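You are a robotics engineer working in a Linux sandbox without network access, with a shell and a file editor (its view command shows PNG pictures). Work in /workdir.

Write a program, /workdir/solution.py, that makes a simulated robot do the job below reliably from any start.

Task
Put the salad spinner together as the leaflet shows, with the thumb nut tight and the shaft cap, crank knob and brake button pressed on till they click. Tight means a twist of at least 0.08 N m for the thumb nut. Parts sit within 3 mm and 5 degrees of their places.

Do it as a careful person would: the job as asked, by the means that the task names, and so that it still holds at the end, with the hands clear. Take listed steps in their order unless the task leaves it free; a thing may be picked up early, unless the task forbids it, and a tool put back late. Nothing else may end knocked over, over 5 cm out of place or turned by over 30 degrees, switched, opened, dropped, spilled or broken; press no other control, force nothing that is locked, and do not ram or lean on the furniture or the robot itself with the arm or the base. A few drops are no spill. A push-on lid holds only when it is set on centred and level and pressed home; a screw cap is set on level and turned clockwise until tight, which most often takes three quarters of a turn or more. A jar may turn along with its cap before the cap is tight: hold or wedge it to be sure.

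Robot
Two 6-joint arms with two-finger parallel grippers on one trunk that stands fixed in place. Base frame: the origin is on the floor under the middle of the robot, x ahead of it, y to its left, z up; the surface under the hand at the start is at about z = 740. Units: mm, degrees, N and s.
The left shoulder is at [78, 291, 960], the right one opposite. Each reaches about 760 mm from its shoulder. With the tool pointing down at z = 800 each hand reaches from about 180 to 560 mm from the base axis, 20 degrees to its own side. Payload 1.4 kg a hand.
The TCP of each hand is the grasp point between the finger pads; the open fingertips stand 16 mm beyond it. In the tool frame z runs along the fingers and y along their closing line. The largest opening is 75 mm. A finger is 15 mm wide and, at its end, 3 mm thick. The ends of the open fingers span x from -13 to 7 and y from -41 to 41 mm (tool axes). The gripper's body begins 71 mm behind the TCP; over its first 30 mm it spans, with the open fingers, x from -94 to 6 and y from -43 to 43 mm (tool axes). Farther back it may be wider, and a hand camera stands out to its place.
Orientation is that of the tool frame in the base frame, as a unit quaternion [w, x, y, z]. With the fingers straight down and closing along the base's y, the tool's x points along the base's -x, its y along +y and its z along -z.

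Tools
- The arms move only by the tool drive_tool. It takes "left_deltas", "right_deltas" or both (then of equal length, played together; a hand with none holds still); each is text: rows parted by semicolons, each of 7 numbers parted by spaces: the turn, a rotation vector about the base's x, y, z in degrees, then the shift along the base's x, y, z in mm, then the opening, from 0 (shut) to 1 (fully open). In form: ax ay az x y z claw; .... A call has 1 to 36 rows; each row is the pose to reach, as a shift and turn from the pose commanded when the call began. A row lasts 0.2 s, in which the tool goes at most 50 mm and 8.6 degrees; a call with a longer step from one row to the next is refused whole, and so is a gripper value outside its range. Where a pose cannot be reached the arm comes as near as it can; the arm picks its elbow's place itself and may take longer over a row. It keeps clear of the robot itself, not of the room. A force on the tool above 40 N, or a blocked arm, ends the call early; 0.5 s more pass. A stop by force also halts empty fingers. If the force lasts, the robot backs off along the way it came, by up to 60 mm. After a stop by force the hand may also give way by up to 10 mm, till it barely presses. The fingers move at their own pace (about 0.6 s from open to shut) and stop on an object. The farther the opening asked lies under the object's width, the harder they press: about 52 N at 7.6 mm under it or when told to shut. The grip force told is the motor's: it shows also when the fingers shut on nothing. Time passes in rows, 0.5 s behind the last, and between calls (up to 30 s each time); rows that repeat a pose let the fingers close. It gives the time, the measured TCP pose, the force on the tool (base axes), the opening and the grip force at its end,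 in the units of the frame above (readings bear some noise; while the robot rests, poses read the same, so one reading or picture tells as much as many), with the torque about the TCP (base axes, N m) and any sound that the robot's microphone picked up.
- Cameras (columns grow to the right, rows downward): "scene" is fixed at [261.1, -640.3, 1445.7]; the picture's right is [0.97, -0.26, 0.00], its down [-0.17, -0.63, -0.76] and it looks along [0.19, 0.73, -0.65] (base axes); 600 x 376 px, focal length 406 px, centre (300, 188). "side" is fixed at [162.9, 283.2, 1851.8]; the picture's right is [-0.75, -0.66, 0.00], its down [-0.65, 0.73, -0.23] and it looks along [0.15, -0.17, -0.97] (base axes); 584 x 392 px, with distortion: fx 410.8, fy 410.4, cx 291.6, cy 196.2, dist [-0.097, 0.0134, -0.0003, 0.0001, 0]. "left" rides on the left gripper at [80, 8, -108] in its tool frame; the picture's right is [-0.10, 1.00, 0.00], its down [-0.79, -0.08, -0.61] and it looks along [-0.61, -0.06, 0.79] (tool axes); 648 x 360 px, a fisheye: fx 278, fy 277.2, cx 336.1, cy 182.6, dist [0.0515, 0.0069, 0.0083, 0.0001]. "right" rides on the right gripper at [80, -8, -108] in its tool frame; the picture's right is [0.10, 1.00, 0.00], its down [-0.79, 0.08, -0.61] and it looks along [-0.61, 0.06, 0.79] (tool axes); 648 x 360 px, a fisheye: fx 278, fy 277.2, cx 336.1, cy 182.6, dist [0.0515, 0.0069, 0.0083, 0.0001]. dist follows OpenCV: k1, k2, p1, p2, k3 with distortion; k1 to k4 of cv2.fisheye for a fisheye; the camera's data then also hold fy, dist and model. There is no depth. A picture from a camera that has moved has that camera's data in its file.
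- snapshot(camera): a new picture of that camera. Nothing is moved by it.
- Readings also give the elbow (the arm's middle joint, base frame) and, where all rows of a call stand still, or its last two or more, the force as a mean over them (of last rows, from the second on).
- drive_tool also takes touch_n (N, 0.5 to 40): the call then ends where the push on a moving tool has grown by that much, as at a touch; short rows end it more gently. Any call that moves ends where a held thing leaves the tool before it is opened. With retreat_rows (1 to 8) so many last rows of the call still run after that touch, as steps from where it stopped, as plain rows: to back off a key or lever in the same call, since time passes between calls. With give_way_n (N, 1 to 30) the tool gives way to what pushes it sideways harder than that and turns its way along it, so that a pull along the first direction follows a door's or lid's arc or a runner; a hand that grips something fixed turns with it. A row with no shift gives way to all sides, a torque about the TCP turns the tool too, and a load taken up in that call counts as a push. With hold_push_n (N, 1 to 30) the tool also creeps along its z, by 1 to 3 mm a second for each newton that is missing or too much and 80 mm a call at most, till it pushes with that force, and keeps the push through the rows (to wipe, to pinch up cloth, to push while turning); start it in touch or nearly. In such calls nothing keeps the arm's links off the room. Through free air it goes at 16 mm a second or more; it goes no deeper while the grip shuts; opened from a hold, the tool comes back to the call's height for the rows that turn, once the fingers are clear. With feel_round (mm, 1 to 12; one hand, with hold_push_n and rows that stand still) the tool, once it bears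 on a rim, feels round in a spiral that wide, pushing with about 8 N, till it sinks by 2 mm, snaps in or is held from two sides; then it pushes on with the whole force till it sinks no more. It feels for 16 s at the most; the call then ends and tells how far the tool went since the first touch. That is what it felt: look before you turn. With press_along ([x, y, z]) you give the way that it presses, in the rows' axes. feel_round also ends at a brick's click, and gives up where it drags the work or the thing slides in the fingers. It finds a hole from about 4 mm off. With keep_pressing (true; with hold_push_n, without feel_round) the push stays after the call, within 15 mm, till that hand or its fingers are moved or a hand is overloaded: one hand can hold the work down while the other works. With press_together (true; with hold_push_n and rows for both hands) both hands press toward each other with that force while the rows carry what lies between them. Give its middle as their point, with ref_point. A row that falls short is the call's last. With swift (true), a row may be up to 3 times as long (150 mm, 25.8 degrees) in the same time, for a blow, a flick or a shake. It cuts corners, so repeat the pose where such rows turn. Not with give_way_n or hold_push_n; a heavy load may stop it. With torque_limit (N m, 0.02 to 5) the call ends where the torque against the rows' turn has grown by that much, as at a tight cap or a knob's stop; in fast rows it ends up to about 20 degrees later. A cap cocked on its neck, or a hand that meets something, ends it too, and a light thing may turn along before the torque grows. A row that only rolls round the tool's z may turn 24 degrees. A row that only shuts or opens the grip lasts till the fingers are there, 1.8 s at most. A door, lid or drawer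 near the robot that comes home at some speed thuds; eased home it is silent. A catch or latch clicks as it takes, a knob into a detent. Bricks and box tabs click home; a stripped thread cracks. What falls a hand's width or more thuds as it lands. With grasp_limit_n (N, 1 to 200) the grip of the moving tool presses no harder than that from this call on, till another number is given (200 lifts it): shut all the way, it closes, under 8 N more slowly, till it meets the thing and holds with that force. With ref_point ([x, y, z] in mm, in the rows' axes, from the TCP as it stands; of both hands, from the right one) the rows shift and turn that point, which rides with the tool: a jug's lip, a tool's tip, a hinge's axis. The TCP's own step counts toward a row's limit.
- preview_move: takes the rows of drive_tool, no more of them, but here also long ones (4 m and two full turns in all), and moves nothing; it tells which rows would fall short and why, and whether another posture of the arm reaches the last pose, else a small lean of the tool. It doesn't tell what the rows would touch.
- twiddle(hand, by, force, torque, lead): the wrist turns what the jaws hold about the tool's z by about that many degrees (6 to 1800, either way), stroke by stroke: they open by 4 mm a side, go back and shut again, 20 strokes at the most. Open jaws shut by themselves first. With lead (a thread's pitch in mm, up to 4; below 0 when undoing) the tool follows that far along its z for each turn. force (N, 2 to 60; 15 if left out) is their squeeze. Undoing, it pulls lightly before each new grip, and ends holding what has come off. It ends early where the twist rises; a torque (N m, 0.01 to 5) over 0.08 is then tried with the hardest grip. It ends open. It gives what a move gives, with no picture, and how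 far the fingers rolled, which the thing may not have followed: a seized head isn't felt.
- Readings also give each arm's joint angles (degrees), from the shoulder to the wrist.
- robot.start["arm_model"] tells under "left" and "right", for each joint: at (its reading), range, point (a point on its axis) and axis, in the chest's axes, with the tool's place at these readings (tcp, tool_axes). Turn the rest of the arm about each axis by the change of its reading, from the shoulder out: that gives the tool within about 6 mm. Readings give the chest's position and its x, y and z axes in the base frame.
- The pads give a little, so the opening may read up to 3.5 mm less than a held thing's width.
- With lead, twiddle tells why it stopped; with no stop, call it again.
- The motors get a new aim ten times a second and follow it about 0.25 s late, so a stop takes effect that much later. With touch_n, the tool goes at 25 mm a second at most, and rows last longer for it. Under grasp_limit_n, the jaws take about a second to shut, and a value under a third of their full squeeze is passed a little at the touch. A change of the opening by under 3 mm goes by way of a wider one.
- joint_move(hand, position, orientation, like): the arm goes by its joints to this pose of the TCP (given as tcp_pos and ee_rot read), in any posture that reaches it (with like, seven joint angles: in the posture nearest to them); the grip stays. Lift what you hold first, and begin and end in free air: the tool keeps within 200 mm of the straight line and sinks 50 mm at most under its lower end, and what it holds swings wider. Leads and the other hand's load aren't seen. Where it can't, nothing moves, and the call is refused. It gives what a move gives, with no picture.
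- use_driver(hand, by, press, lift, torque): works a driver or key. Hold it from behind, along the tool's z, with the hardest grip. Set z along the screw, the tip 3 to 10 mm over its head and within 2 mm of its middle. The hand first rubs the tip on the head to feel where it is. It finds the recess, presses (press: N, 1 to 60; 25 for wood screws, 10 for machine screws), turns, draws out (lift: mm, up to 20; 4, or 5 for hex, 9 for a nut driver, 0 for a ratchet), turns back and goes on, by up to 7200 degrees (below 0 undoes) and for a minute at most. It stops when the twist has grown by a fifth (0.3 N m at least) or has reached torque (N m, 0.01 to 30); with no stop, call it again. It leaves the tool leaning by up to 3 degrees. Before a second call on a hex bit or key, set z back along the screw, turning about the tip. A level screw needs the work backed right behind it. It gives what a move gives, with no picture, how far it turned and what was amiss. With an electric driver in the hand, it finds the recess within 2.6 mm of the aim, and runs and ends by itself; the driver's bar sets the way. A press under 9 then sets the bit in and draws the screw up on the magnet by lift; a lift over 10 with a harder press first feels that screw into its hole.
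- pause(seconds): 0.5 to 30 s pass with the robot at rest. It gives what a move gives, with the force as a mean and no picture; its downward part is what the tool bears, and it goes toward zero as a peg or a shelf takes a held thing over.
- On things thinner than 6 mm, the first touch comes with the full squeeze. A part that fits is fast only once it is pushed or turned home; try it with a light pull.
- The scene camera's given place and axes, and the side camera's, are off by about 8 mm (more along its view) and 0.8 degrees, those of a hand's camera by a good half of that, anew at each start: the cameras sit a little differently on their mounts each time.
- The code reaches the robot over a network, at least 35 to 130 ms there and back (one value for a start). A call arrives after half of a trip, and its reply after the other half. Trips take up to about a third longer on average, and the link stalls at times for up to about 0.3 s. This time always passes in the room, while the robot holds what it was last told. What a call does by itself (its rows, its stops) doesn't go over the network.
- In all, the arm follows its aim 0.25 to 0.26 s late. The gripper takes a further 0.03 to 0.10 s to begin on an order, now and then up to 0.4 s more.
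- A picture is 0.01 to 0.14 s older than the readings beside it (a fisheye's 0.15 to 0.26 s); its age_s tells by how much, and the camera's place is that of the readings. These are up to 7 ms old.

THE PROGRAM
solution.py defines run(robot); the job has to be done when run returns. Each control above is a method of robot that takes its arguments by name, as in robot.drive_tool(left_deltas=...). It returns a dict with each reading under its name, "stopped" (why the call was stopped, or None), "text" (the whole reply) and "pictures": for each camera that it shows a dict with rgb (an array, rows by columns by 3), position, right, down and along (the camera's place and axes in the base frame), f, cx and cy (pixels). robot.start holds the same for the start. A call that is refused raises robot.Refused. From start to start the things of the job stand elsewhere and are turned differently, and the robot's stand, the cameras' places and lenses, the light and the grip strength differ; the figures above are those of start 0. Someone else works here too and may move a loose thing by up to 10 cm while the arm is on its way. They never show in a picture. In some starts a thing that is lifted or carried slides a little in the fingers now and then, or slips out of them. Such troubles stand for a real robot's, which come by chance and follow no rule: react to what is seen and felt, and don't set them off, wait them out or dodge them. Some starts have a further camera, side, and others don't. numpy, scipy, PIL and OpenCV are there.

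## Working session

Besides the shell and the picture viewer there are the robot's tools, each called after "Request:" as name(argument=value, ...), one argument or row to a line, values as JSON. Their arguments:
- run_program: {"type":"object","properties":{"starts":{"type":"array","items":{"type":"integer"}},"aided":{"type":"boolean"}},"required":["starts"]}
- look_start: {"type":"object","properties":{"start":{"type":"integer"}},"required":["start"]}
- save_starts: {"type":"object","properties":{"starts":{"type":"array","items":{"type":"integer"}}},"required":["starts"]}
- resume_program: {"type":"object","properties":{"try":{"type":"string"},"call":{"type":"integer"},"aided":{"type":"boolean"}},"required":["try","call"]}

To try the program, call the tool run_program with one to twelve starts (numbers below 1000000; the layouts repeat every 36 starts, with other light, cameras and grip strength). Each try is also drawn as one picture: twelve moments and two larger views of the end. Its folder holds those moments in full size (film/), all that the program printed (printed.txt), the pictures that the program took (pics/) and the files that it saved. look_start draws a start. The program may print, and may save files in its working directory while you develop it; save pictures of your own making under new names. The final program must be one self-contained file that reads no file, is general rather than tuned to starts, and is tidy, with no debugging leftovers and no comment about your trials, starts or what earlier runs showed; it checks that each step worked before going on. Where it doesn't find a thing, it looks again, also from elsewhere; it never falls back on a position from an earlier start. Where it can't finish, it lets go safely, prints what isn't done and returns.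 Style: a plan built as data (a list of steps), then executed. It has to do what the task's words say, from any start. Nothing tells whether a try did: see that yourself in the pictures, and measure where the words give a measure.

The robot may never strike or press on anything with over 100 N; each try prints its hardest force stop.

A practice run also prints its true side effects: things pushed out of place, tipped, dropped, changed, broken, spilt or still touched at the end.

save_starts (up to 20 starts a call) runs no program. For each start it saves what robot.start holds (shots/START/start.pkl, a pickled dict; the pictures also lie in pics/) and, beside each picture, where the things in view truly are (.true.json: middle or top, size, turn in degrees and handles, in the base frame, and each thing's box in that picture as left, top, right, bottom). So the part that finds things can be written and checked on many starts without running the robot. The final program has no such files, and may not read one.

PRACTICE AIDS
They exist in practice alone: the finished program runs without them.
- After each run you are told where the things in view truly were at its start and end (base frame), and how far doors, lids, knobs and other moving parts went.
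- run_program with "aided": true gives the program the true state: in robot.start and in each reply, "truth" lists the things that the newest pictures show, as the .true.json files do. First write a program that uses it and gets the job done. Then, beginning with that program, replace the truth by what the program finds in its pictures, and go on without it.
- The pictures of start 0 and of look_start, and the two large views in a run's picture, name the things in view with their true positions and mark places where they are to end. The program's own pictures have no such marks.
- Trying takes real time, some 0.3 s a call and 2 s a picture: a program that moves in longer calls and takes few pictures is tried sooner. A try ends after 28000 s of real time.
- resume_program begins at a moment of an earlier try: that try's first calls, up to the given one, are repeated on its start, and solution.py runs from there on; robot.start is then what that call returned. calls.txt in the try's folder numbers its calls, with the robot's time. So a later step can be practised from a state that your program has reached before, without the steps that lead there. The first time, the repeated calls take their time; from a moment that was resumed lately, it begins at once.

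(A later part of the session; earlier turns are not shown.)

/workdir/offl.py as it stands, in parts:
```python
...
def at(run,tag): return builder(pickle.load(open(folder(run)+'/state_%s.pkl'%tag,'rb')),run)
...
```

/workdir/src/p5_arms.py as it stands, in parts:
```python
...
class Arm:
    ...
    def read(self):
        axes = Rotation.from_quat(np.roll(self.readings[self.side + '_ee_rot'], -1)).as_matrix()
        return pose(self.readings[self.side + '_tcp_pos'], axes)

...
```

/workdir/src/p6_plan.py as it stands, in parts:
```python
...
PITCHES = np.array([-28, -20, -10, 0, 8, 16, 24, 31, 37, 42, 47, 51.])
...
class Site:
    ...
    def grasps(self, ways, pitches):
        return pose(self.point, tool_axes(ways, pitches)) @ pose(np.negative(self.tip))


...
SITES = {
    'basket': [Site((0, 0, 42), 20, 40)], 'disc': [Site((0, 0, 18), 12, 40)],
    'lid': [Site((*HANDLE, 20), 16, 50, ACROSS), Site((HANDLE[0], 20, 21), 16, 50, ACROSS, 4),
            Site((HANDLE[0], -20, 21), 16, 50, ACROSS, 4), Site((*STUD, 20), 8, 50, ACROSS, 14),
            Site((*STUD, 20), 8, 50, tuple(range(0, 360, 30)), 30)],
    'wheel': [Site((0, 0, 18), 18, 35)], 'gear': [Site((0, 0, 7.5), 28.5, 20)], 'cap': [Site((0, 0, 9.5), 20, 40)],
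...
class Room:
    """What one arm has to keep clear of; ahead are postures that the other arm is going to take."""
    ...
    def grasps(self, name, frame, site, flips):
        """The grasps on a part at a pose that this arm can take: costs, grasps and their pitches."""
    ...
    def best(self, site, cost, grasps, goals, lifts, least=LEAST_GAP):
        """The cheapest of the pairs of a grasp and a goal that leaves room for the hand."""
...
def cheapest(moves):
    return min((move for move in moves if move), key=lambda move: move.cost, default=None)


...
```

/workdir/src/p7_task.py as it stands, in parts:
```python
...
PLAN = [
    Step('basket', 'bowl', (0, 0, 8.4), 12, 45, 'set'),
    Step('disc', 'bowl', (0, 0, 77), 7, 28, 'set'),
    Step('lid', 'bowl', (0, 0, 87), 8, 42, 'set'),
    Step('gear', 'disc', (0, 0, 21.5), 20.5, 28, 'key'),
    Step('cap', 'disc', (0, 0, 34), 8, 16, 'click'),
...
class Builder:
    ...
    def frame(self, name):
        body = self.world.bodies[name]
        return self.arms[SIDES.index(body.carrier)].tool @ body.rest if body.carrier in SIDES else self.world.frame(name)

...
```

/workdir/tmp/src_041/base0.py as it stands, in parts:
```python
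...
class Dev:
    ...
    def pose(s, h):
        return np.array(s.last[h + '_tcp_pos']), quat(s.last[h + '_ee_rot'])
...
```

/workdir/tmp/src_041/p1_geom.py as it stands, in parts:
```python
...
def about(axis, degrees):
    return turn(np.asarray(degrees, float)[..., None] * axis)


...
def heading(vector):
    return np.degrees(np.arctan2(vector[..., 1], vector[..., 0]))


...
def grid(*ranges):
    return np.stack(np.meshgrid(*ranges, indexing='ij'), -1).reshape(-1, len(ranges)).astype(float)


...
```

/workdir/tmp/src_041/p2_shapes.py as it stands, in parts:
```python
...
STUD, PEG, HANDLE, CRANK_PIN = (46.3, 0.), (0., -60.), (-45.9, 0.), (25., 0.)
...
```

```bash
cd /workdir; for i in $(seq 1 30); do pgrep -f dry.py >/dev/null || break; sleep 5; done; cat tmp/dryall.txt | cut -c1-220; tail -3 solution.py
```

```text
32 bowl [642.  62.] basket:L3/42 disc:L5/42 lid:R*4*35/51(st662) gear:L7/42 cap:L4/42 wheel:L10/51 nut:r*14*30>L6/51(60/51) knob:R6/51 button:R16/42
26 bowl [642. 112.] basket:L2/37 disc:L3/37 lid:r22>L11/47(st597) gear:L6/37 cap:L5/37 wheel:r19>L14/37 nut:R13/51(105/51) knob:L5/42 button:L5/31
21 bowl [592. 112.] basket:L1/24 disc:L3/31 lid:r18>L10/47(st540) gear:L5/31 cap:L2/31 wheel:L5/24 nut:R5/42(135/51) knob:R*6*12/47 button:L2/16
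28 bowl [592.  12.] basket:L2/37 disc:L5/37 lid:R16/47(st600) gear:L6/37 cap:L4/37 wheel:R5/37 nut:l10>R3/37(105/51) knob:R2/31 button:l90>l9>L3/31
 1 bowl [542. 112.] basket:L0/16 disc:L2/16 lid:R*14*23/42(st471) gear:L4/16 cap:L3/37 wheel:L4/8 nut:L3/37(180/16) knob:L1/24 button:r6>L2/24
 2 bowl [492.  12.] basket:L0/16 disc:L2/16 lid:R5/31(st512) gear:L4/24 cap:R3/24 wheel:L4/31 nut:r84>r10>R2/24(135/31) knob:R1/16 button:L8/8
 3 bowl [492.  12.] basket:L0/16 disc:L2/24 lid:R5/31(st512) gear:r46>R4/24 cap:L3/24 wheel:L12/42 nut:R2/24(135/31) knob:R3/16 button:L2/8
 7 bowl [492.  12.] basket:L0/16 disc:L2/24 lid:R5/24(st476) gear:L4/24 cap:R2/24 wheel:R3/24 nut:r11>L1/16(180/16) knob:R2/16 button:R4/37
 9 bowl [492.  12.] basket:L0/16 disc:L2/16 lid:R4/31(st474) gear:R4/24 cap:r*14*18>R2/24 wheel:L8/31 nut:L2/31(180/16) knob:L1/16 button:L2/16
11 bowl [542. 112.] basket:L0/16 disc:L2/16 lid:R13/42(st562) gear:L4/24 cap:r*14*37>L2/24 wheel:L8/31 nut:L3/31(120/51) knob:L*6*10/47 button:L2/16
12 bowl [442. 112.] basket:L0/8 disc:L2/8 lid:R3/24(st470) gear:L4/8 cap:R3/31 wheel:L6/0 nut:r*14*24>L1/16(195/8) knob:R5/37 button:L3/0
13 bowl [442.  12.] basket:L0/8 disc:L2/8 lid:R2/16(st432) gear:l*14*104>l13>L3/16 cap:R1/16 wheel:R4/16 nut:R3/16(195/8) knob:L2/24 button:L4/37
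16 bowl [492. 112.] basket:L0/8 disc:L2/8 lid:L6/47(st474) gear:L4/16 cap:l*14*18>L1/16 wheel:R4/31 nut:L4/16(180/16) knob:R2/24 button:L2/8
19 bowl [492. -38.] basket:L1/24 disc:L2/24 lid:R6/24(st480) gear:R3/16 cap:R1/16 wheel:R3/16 nut:R2/16(165/16) knob:R1/16 button:r7>L2/24
20 bowl [542.  12.] basket:L1/24 disc:L3/31 lid:R9/47(st545) gear:R4/31 cap:R14/37 wheel:R5/24 nut:r92>r15>R2/24(120/42) knob:R2/24 button:L2/16
22 bowl [442. 162.] basket:L0/8 disc:L2/8 lid:L3/16(st418) gear:l*14*32>L4/16 cap:R3/37 wheel:L6/0 nut:L1/8(195/0) knob:L2/31 button:l*14*53>L2/16
25 bowl [492.  12.] basket:L0/16 disc:L4/16 lid:R5/31(st512) gear:R11/51 cap:l86>l10>L2/24 wheel:R10/16 nut:L2/31(135/31) knob:R1/16 button:L2/8
30 bowl [442. -38.] basket:L0/16 disc:L3/16 lid:R2/16(st468) gear:R3/8 cap:r*14*24>R1/8 wheel:R2/8 nut:R1/8(195/8) knob:L4/37 button:R2/0
31 bowl [542.  12.] basket:L1/24 disc:L3/31 lid:R7/37(st515) gear:L5/31 cap:L2/31 wheel:R8/31 nut:r*14*39>L2/24(135/37) knob:R4/37 button:R5/42
33 bowl [492.  12.] basket:L0/16 disc:L2/16 lid:R5/31(st512) gear:l13>R4/24 cap:L2/24 wheel:R4/16 nut:R12/10(135/31) knob:L3/42 button:R4/16
ONLY=()

MAXT=20; MAXREAL=7500
```

Request:
run_program(
  starts=[150,170,284,165,172,166,156,157,160,164,169,146],
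)

```text
start 150: the program ran to its end; ended at 2167 s after 1024 calls; force stops 0; side effects: none; picture: runs/042_start150/film.png
truly, at the start (base frame, mm): spinner basket middle [657.0, 217.0, 790.0], turned -90.0 degrees; drive disc middle [475.0, 319.0, 773.0], turned 81.0 degrees; spinner lid middle [653.0, -332.0, 773.0], turned -76.0 degrees; small gear middle [511.0, 58.0, 758.0], turned -14.0 degrees; crank wheel middle [458.0, -140.0, 764.0], turned 85.0 degrees; shaft cap middle [552.0, 173.0, 760.0], turned 18.0 degrees; thumb nut middle [493.0, -50.0, 760.0], turned -51.0 degrees; crank knob middle [492.0, -212.0, 768.0], turned -153.0 degrees; brake button middle [463.0, 64.0, 759.0], turned 158.0 degrees; spinner board middle [597.0, 12.0, 759.0], turned -90.0 degrees; spinner bowl middle [642.0, 12.0, 799.0], turned -90.0 degrees
truly, at the end (base frame, mm): spinner basket middle [644.0, 12.0, 798.0], turned -113.0 degrees; drive disc middle [643.0, 12.0, 850.0], turned 15.0 degrees; spinner lid middle [642.0, 12.0, 860.0], turned -65.0 degrees; small gear middle [643.0, 12.0, 856.0], turned 17.0 degrees; crank wheel middle [662.0, -29.0, 863.0], turned 28.0 degrees; shaft cap middle [643.0, 12.0, 871.0], turned -42.0 degrees; thumb nut middle [662.0, -29.0, 880.0], turned -34.0 degrees; crank knob middle [461.0, -161.0, 768.0], turned -106.0 degrees; brake button middle [463.0, 64.0, 759.0], turned 158.0 degrees
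Stopped: the knob could not be brought home. Not done: knob, button, lid
calls 1024 pics 191 real 4460s

start 170: the program ran to its end; ended at 1307 s after 604 calls; force stops 0; side effects: none; picture: runs/042_start170/film.png
truly, at the start (base frame, mm): spinner basket middle [657.0, 317.0, 790.0], turned -90.0 degrees; drive disc middle [519.0, 454.0, 773.0], turned -90.0 degrees; spinner lid middle [637.0, -123.0, 773.0], turned -90.0 degrees; small gear middle [453.0, 270.0, 758.0], turned -18.0 degrees; crank wheel middle [483.0, -225.0, 764.0], turned 67.0 degrees; shaft cap middle [413.0, 172.0, 748.0], turned 86.0 degrees; thumb nut middle [511.0, -347.0, 748.0], turned -113.0 degrees; crank knob middle [406.0, -251.0, 756.0], turned 118.0 degrees; brake button middle [418.0, -137.0, 747.0], turned -74.0 degrees
truly, at the end (base frame, mm): spinner basket middle [643.0, 110.0, 798.0], turned -112.0 degrees; drive disc middle [643.0, 110.0, 850.0], turned -125.0 degrees; spinner lid middle [643.0, 110.0, 860.0], turned -139.0 degrees; small gear middle [643.0, 110.0, 856.0], turned -55.0 degrees; crank wheel middle [609.0, 80.0, 863.0], turned 119.0 degrees; shaft cap middle [643.0, 110.0, 871.0], turned 42.0 degrees; thumb nut middle [609.0, 81.0, 880.0], turned -111.0 degrees; crank knob middle [597.0, 101.0, 877.0], turned 127.0 degrees; brake button middle [604.0, 156.0, 857.0], turned -19.0 degrees
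button: the button does not lie as it seemed
The salad spinner is put together.
calls 604 pics 127 real 2942s

start 284: the program ran to its end; ended at 1794 s after 889 calls; force stops 0; side effects: none; picture: runs/042_start284/film.png
truly, at the start (base frame, mm): spinner basket middle [657.0, 267.0, 790.0], turned -90.0 degrees; drive disc middle [471.0, 437.0, 773.0], turned 177.0 degrees; spinner lid middle [655.0, -208.0, 773.0], turned -52.0 degrees; small gear middle [504.0, 20.0, 758.0], turned 26.0 degrees; crank wheel middle [446.0, -133.0, 764.0], turned 135.0 degrees; shaft cap middle [523.0, 184.0, 760.0], turned 119.0 degrees; thumb nut middle [521.0, -378.0, 752.0], turned 179.0 degrees; crank knob middle [447.0, -354.0, 768.0], turned 172.0 degrees; brake button middle [422.0, 51.0, 753.0], turned 56.0 degrees
truly, at the end (base frame, mm): spinner basket middle [646.0, 57.0, 798.0], turned -112.0 degrees; drive disc middle [646.0, 58.0, 850.0], turned 109.0 degrees; spinner lid middle [646.0, 57.0, 860.0], turned -69.0 degrees; small gear middle [646.0, 58.0, 856.0], turned 57.0 degrees; crank wheel middle [662.0, 15.0, 863.0], turned 173.0 degrees; shaft cap middle [646.0, 58.0, 871.0], turned 88.0 degrees; thumb nut middle [662.0, 15.0, 880.0], turned -129.0 degrees; crank knob middle [639.0, 18.0, 877.0], turned -108.0 degrees; brake button middle [590.0, 36.0, 857.0], turned -58.0 degrees
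wheel: the right arm does not reach
nut: the hand does not get to the nut
button: the right arm does not reach
The salad spinner is put together.
calls 889 pics 176 real 4631s

start 165: the program ran to its end; ended at 1357 s after 650 calls; force stops 0; side effects: none; picture: runs/042_start165/film.png
truly, at the start (base frame, mm): spinner basket middle [607.0, 317.0, 790.0], turned -90.0 degrees; drive disc middle [469.0, 454.0, 773.0], turned -90.0 degrees; spinner lid middle [572.0, -98.0, 773.0], turned 5.0 degrees; small gear middle [399.0, 296.0, 758.0], turned 105.0 degrees; crank wheel middle [376.0, -192.0, 763.0], turned 122.0 degrees; shaft cap middle [465.0, 255.0, 760.0], turned 88.0 degrees; thumb nut middle [537.0, -265.0, 760.0], turned -70.0 degrees; crank knob middle [451.0, -314.0, 768.0], turned 72.0 degrees; brake button middle [416.0, 165.0, 759.0], turned -89.0 degrees
truly, at the end (base frame, mm): spinner basket middle [599.0, 108.0, 798.0], turned 180.0 degrees; drive disc middle [599.0, 108.0, 850.0], turned 166.0 degrees; spinner lid middle [600.0, 108.0, 860.0], turned -38.0 degrees; small gear middle [599.0, 108.0, 856.0], turned 96.0 degrees; crank wheel middle [636.0, 80.0, 863.0], turned -159.0 degrees; shaft cap middle [599.0, 108.0, 871.0], turned 91.0 degrees; thumb nut middle [636.0, 80.0, 880.0], turned -84.0 degrees; crank knob middle [614.0, 72.0, 877.0], turned 158.0 degrees; brake button middle [563.0, 61.0, 857.0], turned -106.0 degrees
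The salad spinner is put together.
calls 650 pics 133 real 3477s

start 172: the program ran to its end; ended at 1402 s after 642 calls; force stops 0; side effects: none; picture: runs/042_start172/film.png
truly, at the start (base frame, mm): spinner basket middle [607.0, 217.0, 790.0], turned -90.0 degrees; drive disc middle [426.0, 421.0, 771.0], turned -163.0 degrees; spinner lid middle [589.0, -339.0, 773.0], turned -10.0 degrees; small gear middle [439.0, 77.0, 758.0], turned 83.0 degrees; crank wheel middle [518.0, -124.0, 764.0], turned -91.0 degrees; shaft cap middle [357.0, -127.0, 748.0], turned -55.0 degrees; thumb nut middle [365.0, -190.0, 752.0], turned 79.0 degrees; crank knob middle [421.0, -388.0, 768.0], turned 100.0 degrees; brake button middle [343.0, 64.0, 747.0], turned 64.0 degrees; spinner board middle [547.0, 12.0, 759.0], turned -90.0 degrees; spinner bowl middle [592.0, 12.0, 799.0], turned -90.0 degrees; green napkin middle [500.0, 683.0, 760.0], its own corners [[521.0, 668.0, 740.0], [483.0, 562.0, 741.0], [546.0, 643.0, 751.0], [482.0, 826.0, 741.0]], 18% lying open
truly, at the end (base frame, mm): spinner basket middle [592.0, 8.0, 798.0], turned -101.0 degrees; drive disc middle [593.0, 9.0, 850.0], turned 109.0 degrees; spinner lid middle [593.0, 9.0, 860.0], turned 98.0 degrees; small gear middle [593.0, 9.0, 856.0], turned 102.0 degrees; crank wheel middle [587.0, 54.0, 863.0], turned -168.0 degrees; shaft cap middle [593.0, 9.0, 871.0], turned -55.0 degrees; thumb nut middle [586.0, 54.0, 880.0], turned -80.0 degrees; crank knob middle [563.0, 49.0, 877.0], turned -172.0 degrees; brake button middle [652.0, 18.0, 857.0], turned -105.0 degrees; green napkin middle [500.0, 683.0, 760.0], its own corners [[521.0, 668.0, 740.0], [483.0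, 562.0, 741.0], [546.0, 643.0, 751.0], [482.0, 826.0, 741.0]], 18% lying open
button: the hand does not get to the button
The salad spinner is put together.
calls 642 pics 126 real 3192s

start 166: the program ran to its end; ended at 1070 s after 509 calls; force stops 0; side effects: none; picture: runs/042_start166/film.png
truly, at the start (base frame, mm): spinner basket middle [457.0, 367.0, 790.0], turned -90.0 degrees; drive disc middle [287.0, 585.0, 770.0], turned -41.0 degrees; spinner lid middle [437.0, -73.0, 773.0], turned -90.0 degrees; small gear middle [224.0, 433.0, 753.0], turned -105.0 degrees; crank wheel middle [295.0, 125.0, 764.0], turned -16.0 degrees; shaft cap middle [242.0, 267.0, 760.0], turned 176.0 degrees; thumb nut middle [271.0, -47.0, 760.0], turned -18.0 degrees; crank knob middle [389.0, -202.0, 768.0], turned 113.0 degrees; brake button middle [215.0, 183.0, 747.0], turned 68.0 degrees; spinner bowl middle [442.0, 162.0, 799.0], turned -90.0 degrees; spinner board middle [397.0, 162.0, 759.0], turned -90.0 degrees
truly, at the end (base frame, mm): spinner basket middle [442.0, 160.0, 798.0], turned -129.0 degrees; drive disc middle [442.0, 160.0, 850.0], turned -155.0 degrees; spinner lid middle [442.0, 160.0, 860.0], turned -99.0 degrees; small gear middle [442.0, 160.0, 856.0], turned -100.0 degrees; crank wheel middle [435.0, 114.0, 863.0], turned -180.0 degrees; shaft cap middle [442.0, 160.0, 871.0], turned 115.0 degrees; thumb nut middle [435.0, 114.0, 880.0], turned 9.0 degrees; crank knob middle [411.0, 114.0, 877.0], turned 163.0 degrees; brake button middle [383.0, 169.0, 857.0], turned 48.0 degrees; green napkin middle [350.0, 833.0, 760.0], its own corners [[371.0, 818.0, 740.0], [333.0, 712.0, 741.0], [396.0, 793.0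, 751.0], [332.0, 977.0, 741.0]], 18% lying open
button: the hand does not get to the button
The salad spinner is put together.
calls 509 pics 110 real 2460s

start 156: the program ran to its end; ended at 1020 s after 487 calls; force stops 0; side effects: none; picture: runs/042_start156/film.png
truly, at the start (base frame, mm): spinner basket middle [457.0, 317.0, 790.0], turned -90.0 degrees; drive disc middle [278.0, 539.0, 770.0], turned -85.0 degrees; spinner lid middle [437.0, -123.0, 773.0], turned -90.0 degrees; small gear middle [320.0, 223.0, 758.0], turned -146.0 degrees; crank wheel middle [273.0, 41.0, 764.0], turned -10.0 degrees; shaft cap middle [250.0, 229.0, 760.0], turned -132.0 degrees; thumb nut middle [212.0, -278.0, 748.0], turned 145.0 degrees; crank knob middle [322.0, -305.0, 768.0], turned -121.0 degrees; brake button middle [293.0, 288.0, 759.0], turned 109.0 degrees; spinner bowl middle [442.0, 112.0, 799.0], turned -90.0 degrees; spinner board middle [397.0, 112.0, 759.0], turned -90.0 degrees; spinner leaflet middle [719.0, 42.0, 873.0], turned -100.0 degrees
truly, at the end (base frame, mm): spinner basket middle [443.0, 111.0, 798.0], turned -114.0 degrees; drive disc middle [443.0, 111.0, 850.0], turned 162.0 degrees; spinner lid middle [443.0, 110.0, 860.0], turned -114.0 degrees; small gear middle [443.0, 111.0, 856.0], turned 152.0 degrees; crank wheel middle [425.0, 69.0, 863.0], turned 146.0 degrees; shaft cap middle [443.0, 111.0, 871.0], turned 168.0 degrees; thumb nut middle [424.0, 69.0, 880.0], turned -154.0 degrees; crank knob middle [405.0, 82.0, 877.0], turned -92.0 degrees; brake button middle [389.0, 135.0, 857.0], turned 121.0 degrees; green napkin middle [350.0, 783.0, 760.0], its own corners [[371.0, 768.0, 740.0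], [333.0, 662.0, 741.0], [396.0, 743.0, 751.0], [332.0, 927.0, 741.0]], 18% lying open
The salad spinner is put together.
calls 487 pics 111 real 2318s

start 157: the program ran to its end; ended at 1141 s after 539 calls; force stops 0; side effects: none; picture: runs/042_start157/film.png
truly, at the start (base frame, mm): spinner basket middle [457.0, 217.0, 790.0], turned -90.0 degrees; drive disc middle [319.0, 354.0, 773.0], turned -90.0 degrees; spinner lid middle [426.0, -288.0, 773.0], turned 92.0 degrees; small gear middle [226.0, 77.0, 754.0], turned 114.0 degrees; crank wheel middle [260.0, -111.0, 764.0], turned -23.0 degrees; shaft cap middle [280.0, 80.0, 760.0], turned 28.0 degrees; thumb nut middle [275.0, -447.0, 748.0], turned -62.0 degrees; crank knob middle [235.0, -222.0, 768.0], turned 41.0 degrees; brake button middle [288.0, -264.0, 759.0], turned 167.0 degrees; spinner bowl middle [442.0, 12.0, 799.0], turned -90.0 degrees; spinner board middle [397.0, 12.0, 759.0], turned -90.0 degrees
truly, at the end (base frame, mm): spinner basket middle [443.0, 11.0, 798.0], turned -128.0 degrees; drive disc middle [442.0, 12.0, 850.0], turned -158.0 degrees; spinner lid middle [442.0, 12.0, 860.0], turned 141.0 degrees; small gear middle [442.0, 12.0, 856.0], turned 131.0 degrees; crank wheel middle [407.0, 41.0, 863.0], turned -144.0 degrees; shaft cap middle [442.0, 12.0, 871.0], turned 11.0 degrees; thumb nut middle [407.0, 41.0, 880.0], turned 97.0 degrees; crank knob middle [387.0, 26.0, 877.0], turned 173.0 degrees; brake button middle [480.0, 58.0, 857.0], turned -145.0 degrees; green napkin middle [350.0, 683.0, 760.0], its own corners [[371.0, 668.0, 740.0], [333.0, 562.0, 741.0], [396.0, 643.0, 751.0], [332.0, 827.0, 741.0]], 18% lying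 open
The salad spinner is put together.
calls 539 pics 114 real 2521s

start 160: the program ran to its end; ended at 1104 s after 518 calls; force stops 0; side effects: none; picture: runs/042_start160/film.png
truly, at the start (base frame, mm): spinner basket middle [507.0, 317.0, 790.0], turned -90.0 degrees; drive disc middle [410.0, 526.0, 773.0], turned -123.0 degrees; spinner lid middle [470.0, -228.0, 773.0], turned -131.0 degrees; small gear middle [305.0, 86.0, 758.0], turned -125.0 degrees; crank wheel middle [335.0, -23.0, 764.0], turned -90.0 degrees; shaft cap middle [271.0, 255.0, 748.0], turned -50.0 degrees; thumb nut middle [258.0, -183.0, 748.0], turned 141.0 degrees; crank knob middle [273.0, 34.0, 756.0], turned -36.0 degrees; brake button middle [352.0, 338.0, 759.0], turned 95.0 degrees; spinner bowl middle [492.0, 112.0, 799.0], turned -90.0 degrees; spinner board middle [447.0, 112.0, 759.0], turned -90.0 degrees; green napkin middle [399.0, 783.0, 760.0], its own corners [[421.0, 768.0, 740.0], [383.0, 663.0, 741.0], [446.0, 743.0, 751.0], [382.0, 927.0, 741.0]], 18% lying open
truly, at the end (base frame, mm): spinner basket middle [491.0, 110.0, 798.0], turned -113.0 degrees; drive disc middle [491.0, 111.0, 850.0], turned -176.0 degrees; spinner lid middle [490.0, 110.0, 860.0], turned -119.0 degrees; small gear middle [491.0, 111.0, 856.0], turned -113.0 degrees; crank wheel middle [468.0, 70.0, 863.0], turned 172.0 degrees; shaft cap middle [491.0, 111.0, 871.0], turned -58.0 degrees; thumb nut middle [468.0, 70.0, 880.0], turned -105.0 degrees; crank knob middle [445.0, 73.0, 877.0], turned 7.0 degrees; brake button middle [438.0, 139.0, 857.0], turned 57.0 degrees; green napkin middle [399.0, 783.0, 760.0], its own corners [[421.0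, 768.0, 740.0], [383.0, 663.0, 741.0], [446.0, 743.0, 751.0], [382.0, 927.0, 741.0]], 18% lying open
gear: the gear does not lie as it seemed
The salad spinner is put together.
calls 518 pics 124 real 2515s

start 164: the program ran to its end; ended at 1466 s after 649 calls; force stops 0; side effects: none; picture: runs/042_start164/film.png
truly, at the start (base frame, mm): spinner basket middle [557.0, 217.0, 790.0], turned -90.0 degrees; drive disc middle [419.0, 354.0, 773.0], turned -90.0 degrees; spinner lid middle [537.0, -223.0, 773.0], turned -90.0 degrees; small gear middle [386.0, -48.0, 758.0], turned 36.0 degrees; crank wheel middle [411.0, -442.0, 759.0], turned 81.0 degrees; shaft cap middle [315.0, 247.0, 748.0], turned -117.0 degrees; thumb nut middle [298.0, -414.0, 748.0], turned 144.0 degrees; crank knob middle [348.0, -180.0, 768.0], turned -43.0 degrees; brake button middle [373.0, 236.0, 759.0], turned -137.0 degrees; spinner bowl middle [542.0, 12.0, 799.0], turned -90.0 degrees; spinner board middle [497.0, 12.0, 759.0], turned -90.0 degrees; green napkin middle [450.0, 683.0, 760.0], its own corners [[471.0, 668.0, 740.0], [433.0, 562.0, 741.0], [496.0, 643.0, 751.0], [432.0, 826.0, 741.0]], 18% lying open
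truly, at the end (base frame, mm): spinner basket middle [545.0, 11.0, 798.0], turned -113.0 degrees; drive disc middle [544.0, 11.0, 850.0], turned -111.0 degrees; spinner lid middle [543.0, 12.0, 860.0], turned -90.0 degrees; small gear middle [544.0, 11.0, 856.0], turned 58.0 degrees; crank wheel middle [544.0, -34.0, 863.0], turned -132.0 degrees; shaft cap middle [544.0, 11.0, 871.0], turned 169.0 degrees; thumb nut middle [543.0, -34.0, 880.0], turned 17.0 degrees; crank knob middle [528.0, -52.0, 877.0], turned -88.0 degrees; brake button middle [483.0, 12.0, 857.0], turned -160.0 degrees; green napkin middle [450.0, 683.0, 760.0], its own corners [[471.0, 668.0, 740.0], [433.0, 562.0, 741.0], [496.0, 643.0, 751.0], [432.0, 826.0, 741.0]], 18% lying open
wheel: the right arm does not reach
The salad spinner is put together.
calls 649 pics 130 real 3306s

start 169: the program ran to its end; ended at 1327 s after 599 calls; force stops 0; side effects: none; picture: runs/042_start169/film.png
truly, at the start (base frame, mm): spinner basket middle [507.0, 217.0, 790.0], turned -90.0 degrees; drive disc middle [332.0, 432.0, 770.0], turned -151.0 degrees; spinner lid middle [487.0, -223.0, 773.0], turned -90.0 degrees; small gear middle [274.0, 182.0, 753.0], turned -19.0 degrees; crank wheel middle [326.0, -439.0, 759.0], turned 141.0 degrees; shaft cap middle [258.0, 225.0, 750.0], turned 97.0 degrees; thumb nut middle [283.0, -243.0, 760.0], turned 45.0 degrees; crank knob middle [346.0, -271.0, 768.0], turned 84.0 degrees; brake button middle [352.0, 239.0, 759.0], turned -7.0 degrees; spinner bowl middle [492.0, 12.0, 799.0], turned -90.0 degrees; spinner board middle [447.0, 12.0, 759.0], turned -90.0 degrees
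truly, at the end (base frame, mm): spinner basket middle [494.0, 8.0, 798.0], turned -103.0 degrees; drive disc middle [494.0, 7.0, 850.0], turned 127.0 degrees; spinner lid middle [494.0, 7.0, 860.0], turned -72.0 degrees; small gear middle [494.0, 7.0, 856.0], turned -109.0 degrees; crank wheel middle [508.0, -36.0, 863.0], turned -155.0 degrees; shaft cap middle [494.0, 7.0, 871.0], turned -9.0 degrees; thumb nut middle [508.0, -37.0, 880.0], turned 72.0 degrees; crank knob middle [486.0, -47.0, 877.0], turned 163.0 degrees; brake button middle [437.0, -12.0, 857.0], turned -27.0 degrees; green napkin middle [400.0, 683.0, 760.0], its own corners [[421.0, 668.0, 740.0], [383.0, 562.0, 741.0], [446.0, 643.0, 751.0], [382.0, 827.0, 741.0]], 18% lying open
The salad spinner is put together.
calls 599 pics 124 real 3029s

start 146: the program ran to its end; ended at 1254 s after 589 calls; force stops 0; side effects: none; picture: runs/042_start146/film.png
truly, at the start (base frame, mm): spinner basket middle [507.0, 217.0, 790.0], turned -90.0 degrees; drive disc middle [427.0, 424.0, 773.0], turned -18.0 degrees; spinner lid middle [487.0, -223.0, 773.0], turned -90.0 degrees; small gear middle [392.0, 199.0, 758.0], turned 113.0 degrees; crank wheel middle [293.0, -106.0, 764.0], turned 69.0 degrees; shaft cap middle [253.0, 235.0, 748.0], turned -28.0 degrees; thumb nut middle [258.0, -294.0, 752.0], turned 88.0 degrees; crank knob middle [419.0, -349.0, 768.0], turned 73.0 degrees; brake button middle [266.0, -17.0, 747.0], turned -17.0 degrees; green napkin middle [400.0, 683.0, 760.0], its own corners [[421.0, 668.0, 740.0], [383.0, 562.0, 741.0], [446.0, 643.0, 751.0], [382.0, 827.0, 741.0]], 18% lying open; spinner bowl middle [492.0, 12.0, 799.0], turned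 -90.0 degrees; spinner board middle [447.0, 12.0, 759.0], turned -90.0 degrees
truly, at the end (base frame, mm): spinner basket middle [494.0, 11.0, 798.0], turned -112.0 degrees; drive disc middle [494.0, 11.0, 850.0], turned -70.0 degrees; spinner lid middle [494.0, 11.0, 860.0], turned -86.0 degrees; small gear middle [494.0, 11.0, 856.0], turned 114.0 degrees; crank wheel middle [497.0, -35.0, 863.0], turned -179.0 degrees; shaft cap middle [494.0, 11.0, 871.0], turned -88.0 degrees; thumb nut middle [497.0, -35.0, 880.0], turned -100.0 degrees; crank knob middle [473.0, -35.0, 877.0], turned 98.0 degrees; brake button middle [434.0, 7.0, 857.0], turned -61.0 degrees; green napkin middle [400.0, 683.0, 760.0], its own corners [[421.0, 668.0, 740.0], [383.0, 562.0, 741.0], [446.0, 643.0, 751.0], [382.0, 827.0, 741.0]], 18% lying open
The salad spinner is put together.
calls 589 pics 125 real 2847s
```

```bash
cd /workdir; cp -r src tmp/src_042; grep -E "TROUBLE|END|checkpoint|^\[.*move " runs/042_start150/log.txt | cut -c1-260
```

```text
[23 126s] == checkpoint basket call 23
[23 126s] move basket left last cost 5.37 site (0, 0, 42) pick [ 9. 56. 70. 12. 95.  5.] pitch 42 goal [638.   8. 760.] [26. 70. 41. 27. 91.  1.] pitch 42 tilt 0 yaw -23
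[51 218s] == checkpoint disc call 51
[51 218s] move disc left last cost 5.82 site (0, 0, 18) pick [  8.  32. 124.  -7. 124.  41.] pitch 46 goal [638.   8. 829.] [26. 61. 52. 21. 91.  1.] pitch 47 tilt 0 yaw -68
[79 298s] == checkpoint lid call 79
[79 298s] move lid right last cost 20.15 site (-45.9, 0.0, 20) pick [ -1.  49.  95. -17.  79. -11.] pitch 51 goal [639.   8. 839.] [ 35.  59.  53.  15. 100.   7.] pitch 51 tilt 0 yaw -68
[110 397s] == checkpoint gear call 110
[122 432s] move gear right last cost 6.94 site (0, 0, 7.5) pick [ 44.  52.  90.  -8. 108.  16.] pitch 47 goal [639.   9. 851.] [29. 61. 47. 22. 91. -1.] pitch 47 tilt 0 yaw 14
[153 541s] == checkpoint cap call 153
[161 566s] move cap left last cost 6.17 site (0, 0, 9.5) pick [ 19.  40. 113.  -8. 122.  36.] pitch 47 goal [640.  11. 864.] [25. 60. 47. 27. 83. -6.] pitch 47 tilt 0 yaw -61
[194 701s] == checkpoint wheel call 194
[201 731s] move wheel right last cost 16.75 site (0, 0, 18) pick [ 10.  33. 123. -10.  47. -49.] pitch 51 goal [663. -31. 852.] [26. 57. 55. 14. 94.  2.] pitch 51 tilt 0 yaw 36
[228 856s] == checkpoint nut call 228
[235 891s] move nut right last cost 6.03 site (0, 0, 8.5) pick [ 39.  41. 114. -22. 119.  26.] pitch 51 goal [663. -30. 873.] [26. 57. 53. 16. 93.  2.] pitch 51 tilt 0 yaw 22
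[262 1012s] == checkpoint tighten call 262
[569 2871s] == checkpoint knob call 569
[591 2948s] move knob right relay cost 41.30 site (0, 0, 20) pick [13. 48. 81. 40. 90. -4.] pitch 8 goal [ 459. -165.  754.] [20. 45. 87. 38. 91. -0.] pitch 8 tilt 1 yaw 4
[629 3077s] move knob right relay cost 41.08 site (0, 0, 20) pick [20. 44. 87. 38. 91.  3.] pitch 7 goal [ 459. -165.  754.] [20. 45. 87. 38. 91. -0.] pitch 8 tilt 1 yaw 4
[667 3205s] move knob right relay cost 41.08 site (0, 0, 20) pick [20. 45. 87. 38. 91.  4.] pitch 8 goal [ 459. -165.  754.] [20. 45. 87. 38. 91.  0.] pitch 8 tilt 1 yaw 4
[705 3332s] move knob right relay cost 41.09 site (0, 0, 20) pick [20. 44. 87. 38. 91.  4.] pitch 8 goal [ 459. -165.  754.] [20. 45. 87. 38. 91.  0.] pitch 8 tilt 1 yaw 4
[743 3463s] move knob right relay cost 41.09 site (0, 0, 20) pick [20. 45. 87. 38. 91.  4.] pitch 7 goal [ 459. -165.  754.] [20. 45. 87. 38. 91.  0.] pitch 8 tilt 1 yaw 4
[781 3597s] move knob right relay cost 41.09 site (0, 0, 20) pick [20. 45. 87. 38. 91.  4.] pitch 7 goal [ 460. -165.  754.] [20. 45. 87. 38. 91.  0.] pitch 8 tilt 1 yaw 4
[819 3735s] move knob right relay cost 41.09 site (0, 0, 20) pick [20. 44. 88. 38. 91.  4.] pitch 7 goal [ 460. -165.  754.] [20. 45. 87. 38. 91.  0.] pitch 8 tilt 1 yaw 4
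[857 3873s] move knob right relay cost 41.09 site (0, 0, 20) pick [20. 45. 87. 38. 91.  4.] pitch 7 goal [ 460. -165.  754.] [20. 45. 87. 38. 91.  0.] pitch 8 tilt 0 yaw 4
[895 4003s] move knob right relay cost 41.09 site (0, 0, 20) pick [20. 45. 87. 38. 91.  4.] pitch 8 goal [ 460. -164.  754.] [20. 45. 87. 38. 91.  0.] pitch 8 tilt 1 yaw 4
[933 4141s] move knob right relay cost 41.10 site (0, 0, 20) pick [20. 45. 87. 38. 91.  4.] pitch 7 goal [ 460. -164.  754.] [20. 45. 87. 38. 91.  0.] pitch 8 tilt 1 yaw 4
[971 4280s] move knob right relay cost 41.10 site (0, 0, 20) pick [20. 45. 87. 38. 91.  4.] pitch 7 goal [ 460. -164.  754.] [20. 45. 87. 38. 91.  0.] pitch 8 tilt 1 yaw 4
[1009 4415s] move knob right relay cost 41.10 site (0, 0, 20) pick [20. 44. 87. 38. 91.  4.] pitch 8 goal [ 460. -165.  754.] [20. 45. 87. 38. 91.  0.] pitch 8 tilt 1 yaw 4
[1021 4452s] TROUBLE the knob could not be brought home
[1024 4460s] END pics 191 cpu 243.47
```

View /workdir/runs/042_start150/film.png

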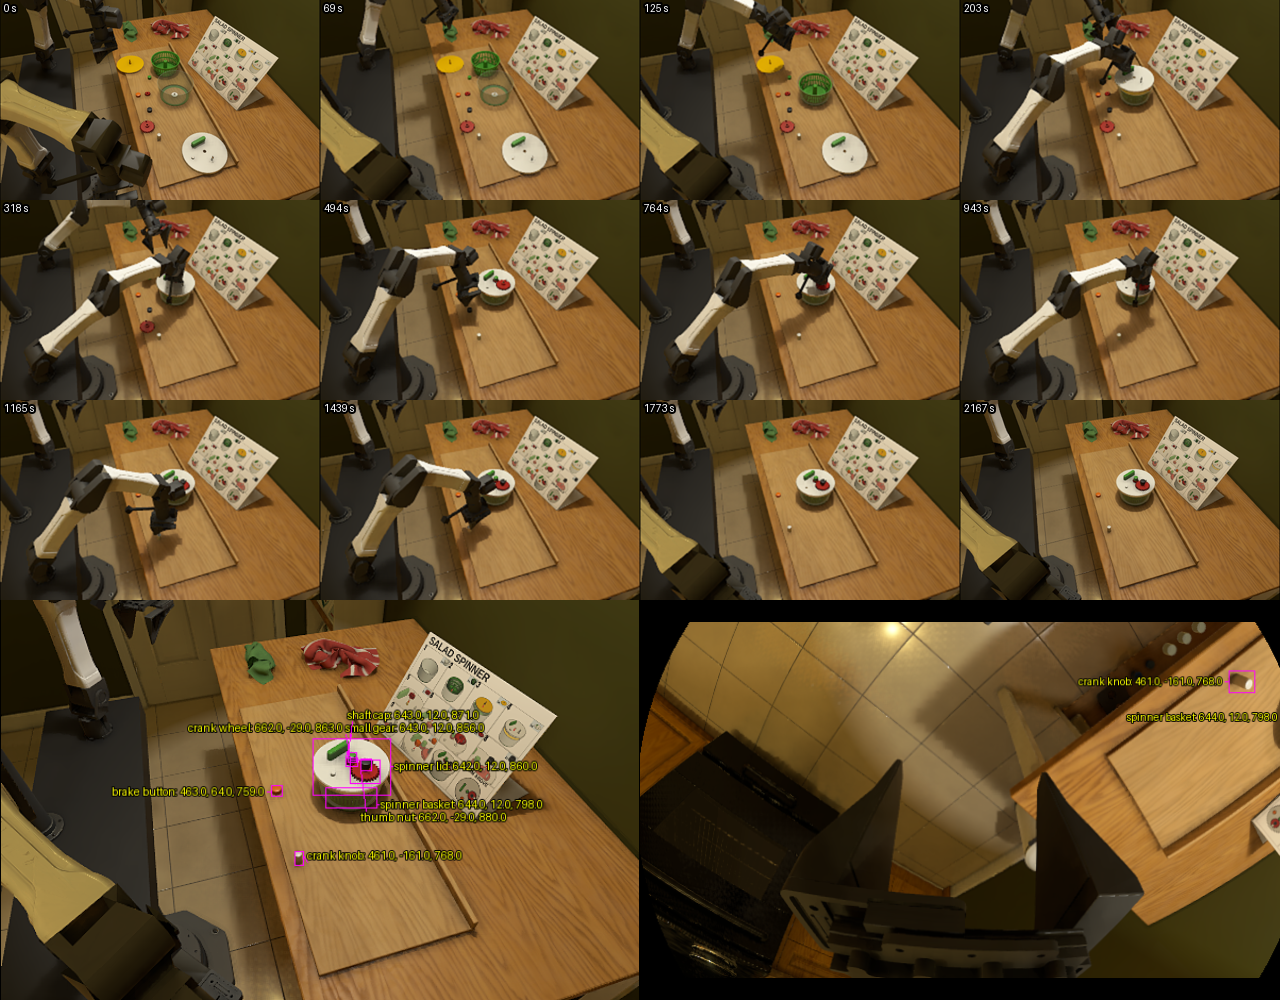

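```bash
cd /workdir; cat dry.py; cat offl.py | head -40; cat > tmp/t51.py <<'EOF'
exec(open('/workdir/offl.py').read())
import time
for run in ('042_start150','042_start284','042_start170','042_start165','042_start172','042_start164'):
    B=at(run,'knob'); W=B.world; step=PLAN[7]; lid=W.frame('lid'); out=[]; t0=time.time()
    y0=heading(W.frame('wheel')[:3,0])
    for yaw in range(-180,180,20):
        W.bodies['wheel'].rest=pose((*STUD,12),about(Z,yaw-heading(lid[:3,0])))
        goals,costs=B.goals(step); best=[]
        for arm in B.arms:
            R=Room(arm,without=['knob'])
            for site in SITES['knob']:
                g=site.grasps(np.zeros(len(PITCHES)),PITCHES); one,other=grid(range(len(g)),range(len(goals))).astype(int).T
                best.append(R.best(site,site.cost+np.zeros(len(one)),g[one],goals[other],(0,step.hover)))
        m=cheapest(best); out.append('%d:%s'%(yaw,'%.0f'%m.cost if m else '-'))
    print(run,'stud',W.frame('nut')[:2,3].round(),'lid %.0f wheel %.0f'%(heading(lid[:3,0]),y0),' '.join(out),'%.1fs'%(time.time()-t0))
EOF
timeout 400 python3 tmp/t51.py
```

```text
exec(open('/workdir/offl.py').read())
import json
def setup(k):
    r=Fake(); r.start=pickle.load(open('/workdir/shots/%d/start.pkl'%k,'rb')); B=Builder(r); W=B.world; T={}
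    for f in glob.glob('/workdir/shots/%d/pics/*.true.json'%k):
        d=json.load(open(f))
        for t in (d if isinstance(d,list) else d['things']): T[t['name']]=t
    if 'spinner bowl' not in T: T['spinner bowl']=dict(centre=np.array(T['spinner basket']['centre'])-[15,205,0],yaw=0)
    T['spinner board']=dict(centre=np.array(T['spinner bowl']['centre'])-[45,0,0],yaw=0)
    for n,full in FULL.items():
        if full not in T: print('missing',n); continue
        t=T[full]; c=np.array(t['centre'],float)
        if n=='board': W.put(n,pose([c[0],c[1],752]),[1]*6); continue
        ax=about(Z,180)@about(Y,t.get('tilt',0))@about(Z,t['yaw']-180); c=c if n!='bowl' else np.r_[c[:2],752+47.7]
        W.put(n,pose(c-ax[:,2]*SHAPES[n].height/2,ax),[1]*6)
    for s in SIDES: W.belief.mean[W.belief.at[s,'sag']]=0
    return B,W
def dry(k):
    B,W=setup(k); out=['%2d bowl %s'%(k,W.frame('bowl')[:2,3].round())]
    for step in PLAN[:9]:
        txt=step.part+':'
        for i in range(4):
            try: m,last=B.choose_move(step)
            except Trouble as t: txt+='FAIL'; break
            T=m.goal@m.grasp
            txt+='%s%s%.0f'%(m.arm.side[0].upper() if last else m.arm.side[0],'*%d*'%m.site.cost if m.site.cost else '',m.cost)+('/%.0f'%tilt_of(-T[:3,2]) if last else '>')
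            if last: break
            W.put(step.part,pose(np.r_[m.goal[:2,3],752],between(m.goal[:3,2],Z)@m.goal[:3,:3]) if tilt_of(m.goal[:3,2])<45 else m.goal,[1]*6)
        else: txt+='LOOP'
        W.put(step.part,inverse(W.frame(step.host))@m.goal if last else pose(step.seat),[1]*6,step.host)
        if step.part=='lid': txt+='(st%.0f)'%min(norm((carry(W.frame('lid'),[*STUD,0])-a.chain.base)[:2]) for a in B.arms)
        if step.part=='nut':
            c,sw,a=min(((*Room(arm,without=['nut']).strokes(B.seat(step),TURNING),arm) for arm in B.arms),key=lambda o:o[0])
            txt+='(%s)'%('NONE' if sw is None else '%d/%.0f'%((len(sw)-1)*STROKE_STEP,tilt_of(-sw[0,:3,2])))
        out.append(txt)
    print(' '.join(out),flush=True)
if __name__=='__main__':
    for k in sys.argv[1:]: dry(int(k))
# offline access to a run's pictures and states
import sys,pickle,glob,numpy as np
src=''.join(open(f).read() for f in sorted(glob.glob('/workdir/src/p*.py')))+open('/workdir/src/dev.py').read()
exec(compile(src,'sol','exec'))
D.log=sys.stdout
class Fake:
    Refused=ValueError
def folder(run): return glob.glob('/workdir/runs/%s*'%run)[0]
def builder(s,run):
    r=Fake(); r.start=first(folder(run)); B=Builder(r); restore(B,s); D.B=B; return B
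def at(run,tag): return builder(pickle.load(open(folder(run)+'/state_%s.pkl'%tag,'rb')),run)
def pic(run,n,B=None):
    d=pickle.load(open(glob.glob(folder(run)+'/p%04d_*.pkl'%n)[0],'rb')); B2=builder(d['state'],run)
    p=Picture(d['pic'],d['side'],dict(B2.world.stances),B2.arms[SIDES.index(d['side'])].mount,B2.world.gains[d['side']]); p.n=n
    return B2,p
def show(W,pics,belief=None,crop=None,k=2,dots=True):
    ims=[]
    for p in pics:
        S=W.sight(p,belief); im=(255*(cv2.resize(p.rgb,None,fx=k,fy=k,interpolation=cv2.INTER_CUBIC).clip(0,255)/255)**.8).astype(np.uint8)
        for n in (list(W.bodies)+[(p.side,1),(p.side,-1)])*dots:
            P,uv,nm,c=S.outline(n)
            if not len(P): continue
            off,w=p.edges(uv,nm,c,1.5)
            for (u,v),o,ww in zip(uv,off,w): cv2.circle(im,(int(((u+.5)*k-.5)*16),int(((v+.5)*k-.5)*16)),20,(0,255,255) if ww>.15 and abs(o)<.8 else (255,0,255),-1,cv2.LINE_AA,4)
        if crop is not None:
            u,v=(S.project(np.array(crop,float)[None])[0]*k).astype(int); im=cv2.getRectSubPix(im,(600,450),(float(u),float(v)))
        ims.append(im)
    return ims
def sheet(ims,cols=3):
    while len(ims)%cols and len(ims)>cols: ims.append(0*ims[0])
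    cv2.imwrite('/workdir/tmp/v.png',np.vstack([np.hstack(ims[i:i+cols]) for i in range(0,len(ims),cols)])[...,::-1])

def pics(run,*ns):
    B,p=pic(run,ns[-1]); P=[pic(run,n)[1] for n in ns[:-1]]+[p]
    D.B=B; return B,P
042_start150 stud [658. -33.] lid -64 wheel 19 -180:0 -160:0 -140:0 -120:0 -100:3 -80:8 -60:- -40:- -20:- 0:11 20:- 40:- 60:11 80:- 100:10 120:7 140:7 160:2 0.4s
042_start284 stud [657.  11.] lid -70 wheel 177 -180:0 -160:0 -140:0 -120:1 -100:2 -80:10 -60:- -40:- -20:- 0:- 20:- 40:- 60:- 80:- 100:3 120:3 140:2 160:0 0.4s
042_start170 stud [603.  82.] lid -138 wheel 126 -180:0 -160:0 -140:0 -120:0 -100:1 -80:4 -60:2 -40:1 -20:1 0:2 20:7 40:7 60:8 80:3 100:1 120:0 140:0 160:0 1.0s
042_start165 stud [632.  80.] lid -39 wheel -161 -180:1 -160:0 -140:0 -120:0 -100:2 -80:9 -60:7 -40:7 -20:7 0:7 20:7 40:- 60:- 80:7 100:2 120:1 140:0 160:0 0.6s
042_start172 stud [583.  62.] lid 100 wheel -160 -180:0 -160:0 -140:0 -120:1 -100:7 -80:6 -60:2 -40:2 -20:1 0:2 20:6 40:6 60:7 80:2 100:1 120:0 140:0 160:0 1.3s
042_start164 stud [540. -34.] lid -91 wheel -125 -180:0 -160:0 -140:0 -120:0 -100:1 -80:1 -60:1 -40:1 -20:1 0:1 20:1 40:1 60:2 80:1 100:1 120:1 140:0 160:0 2.0s
```

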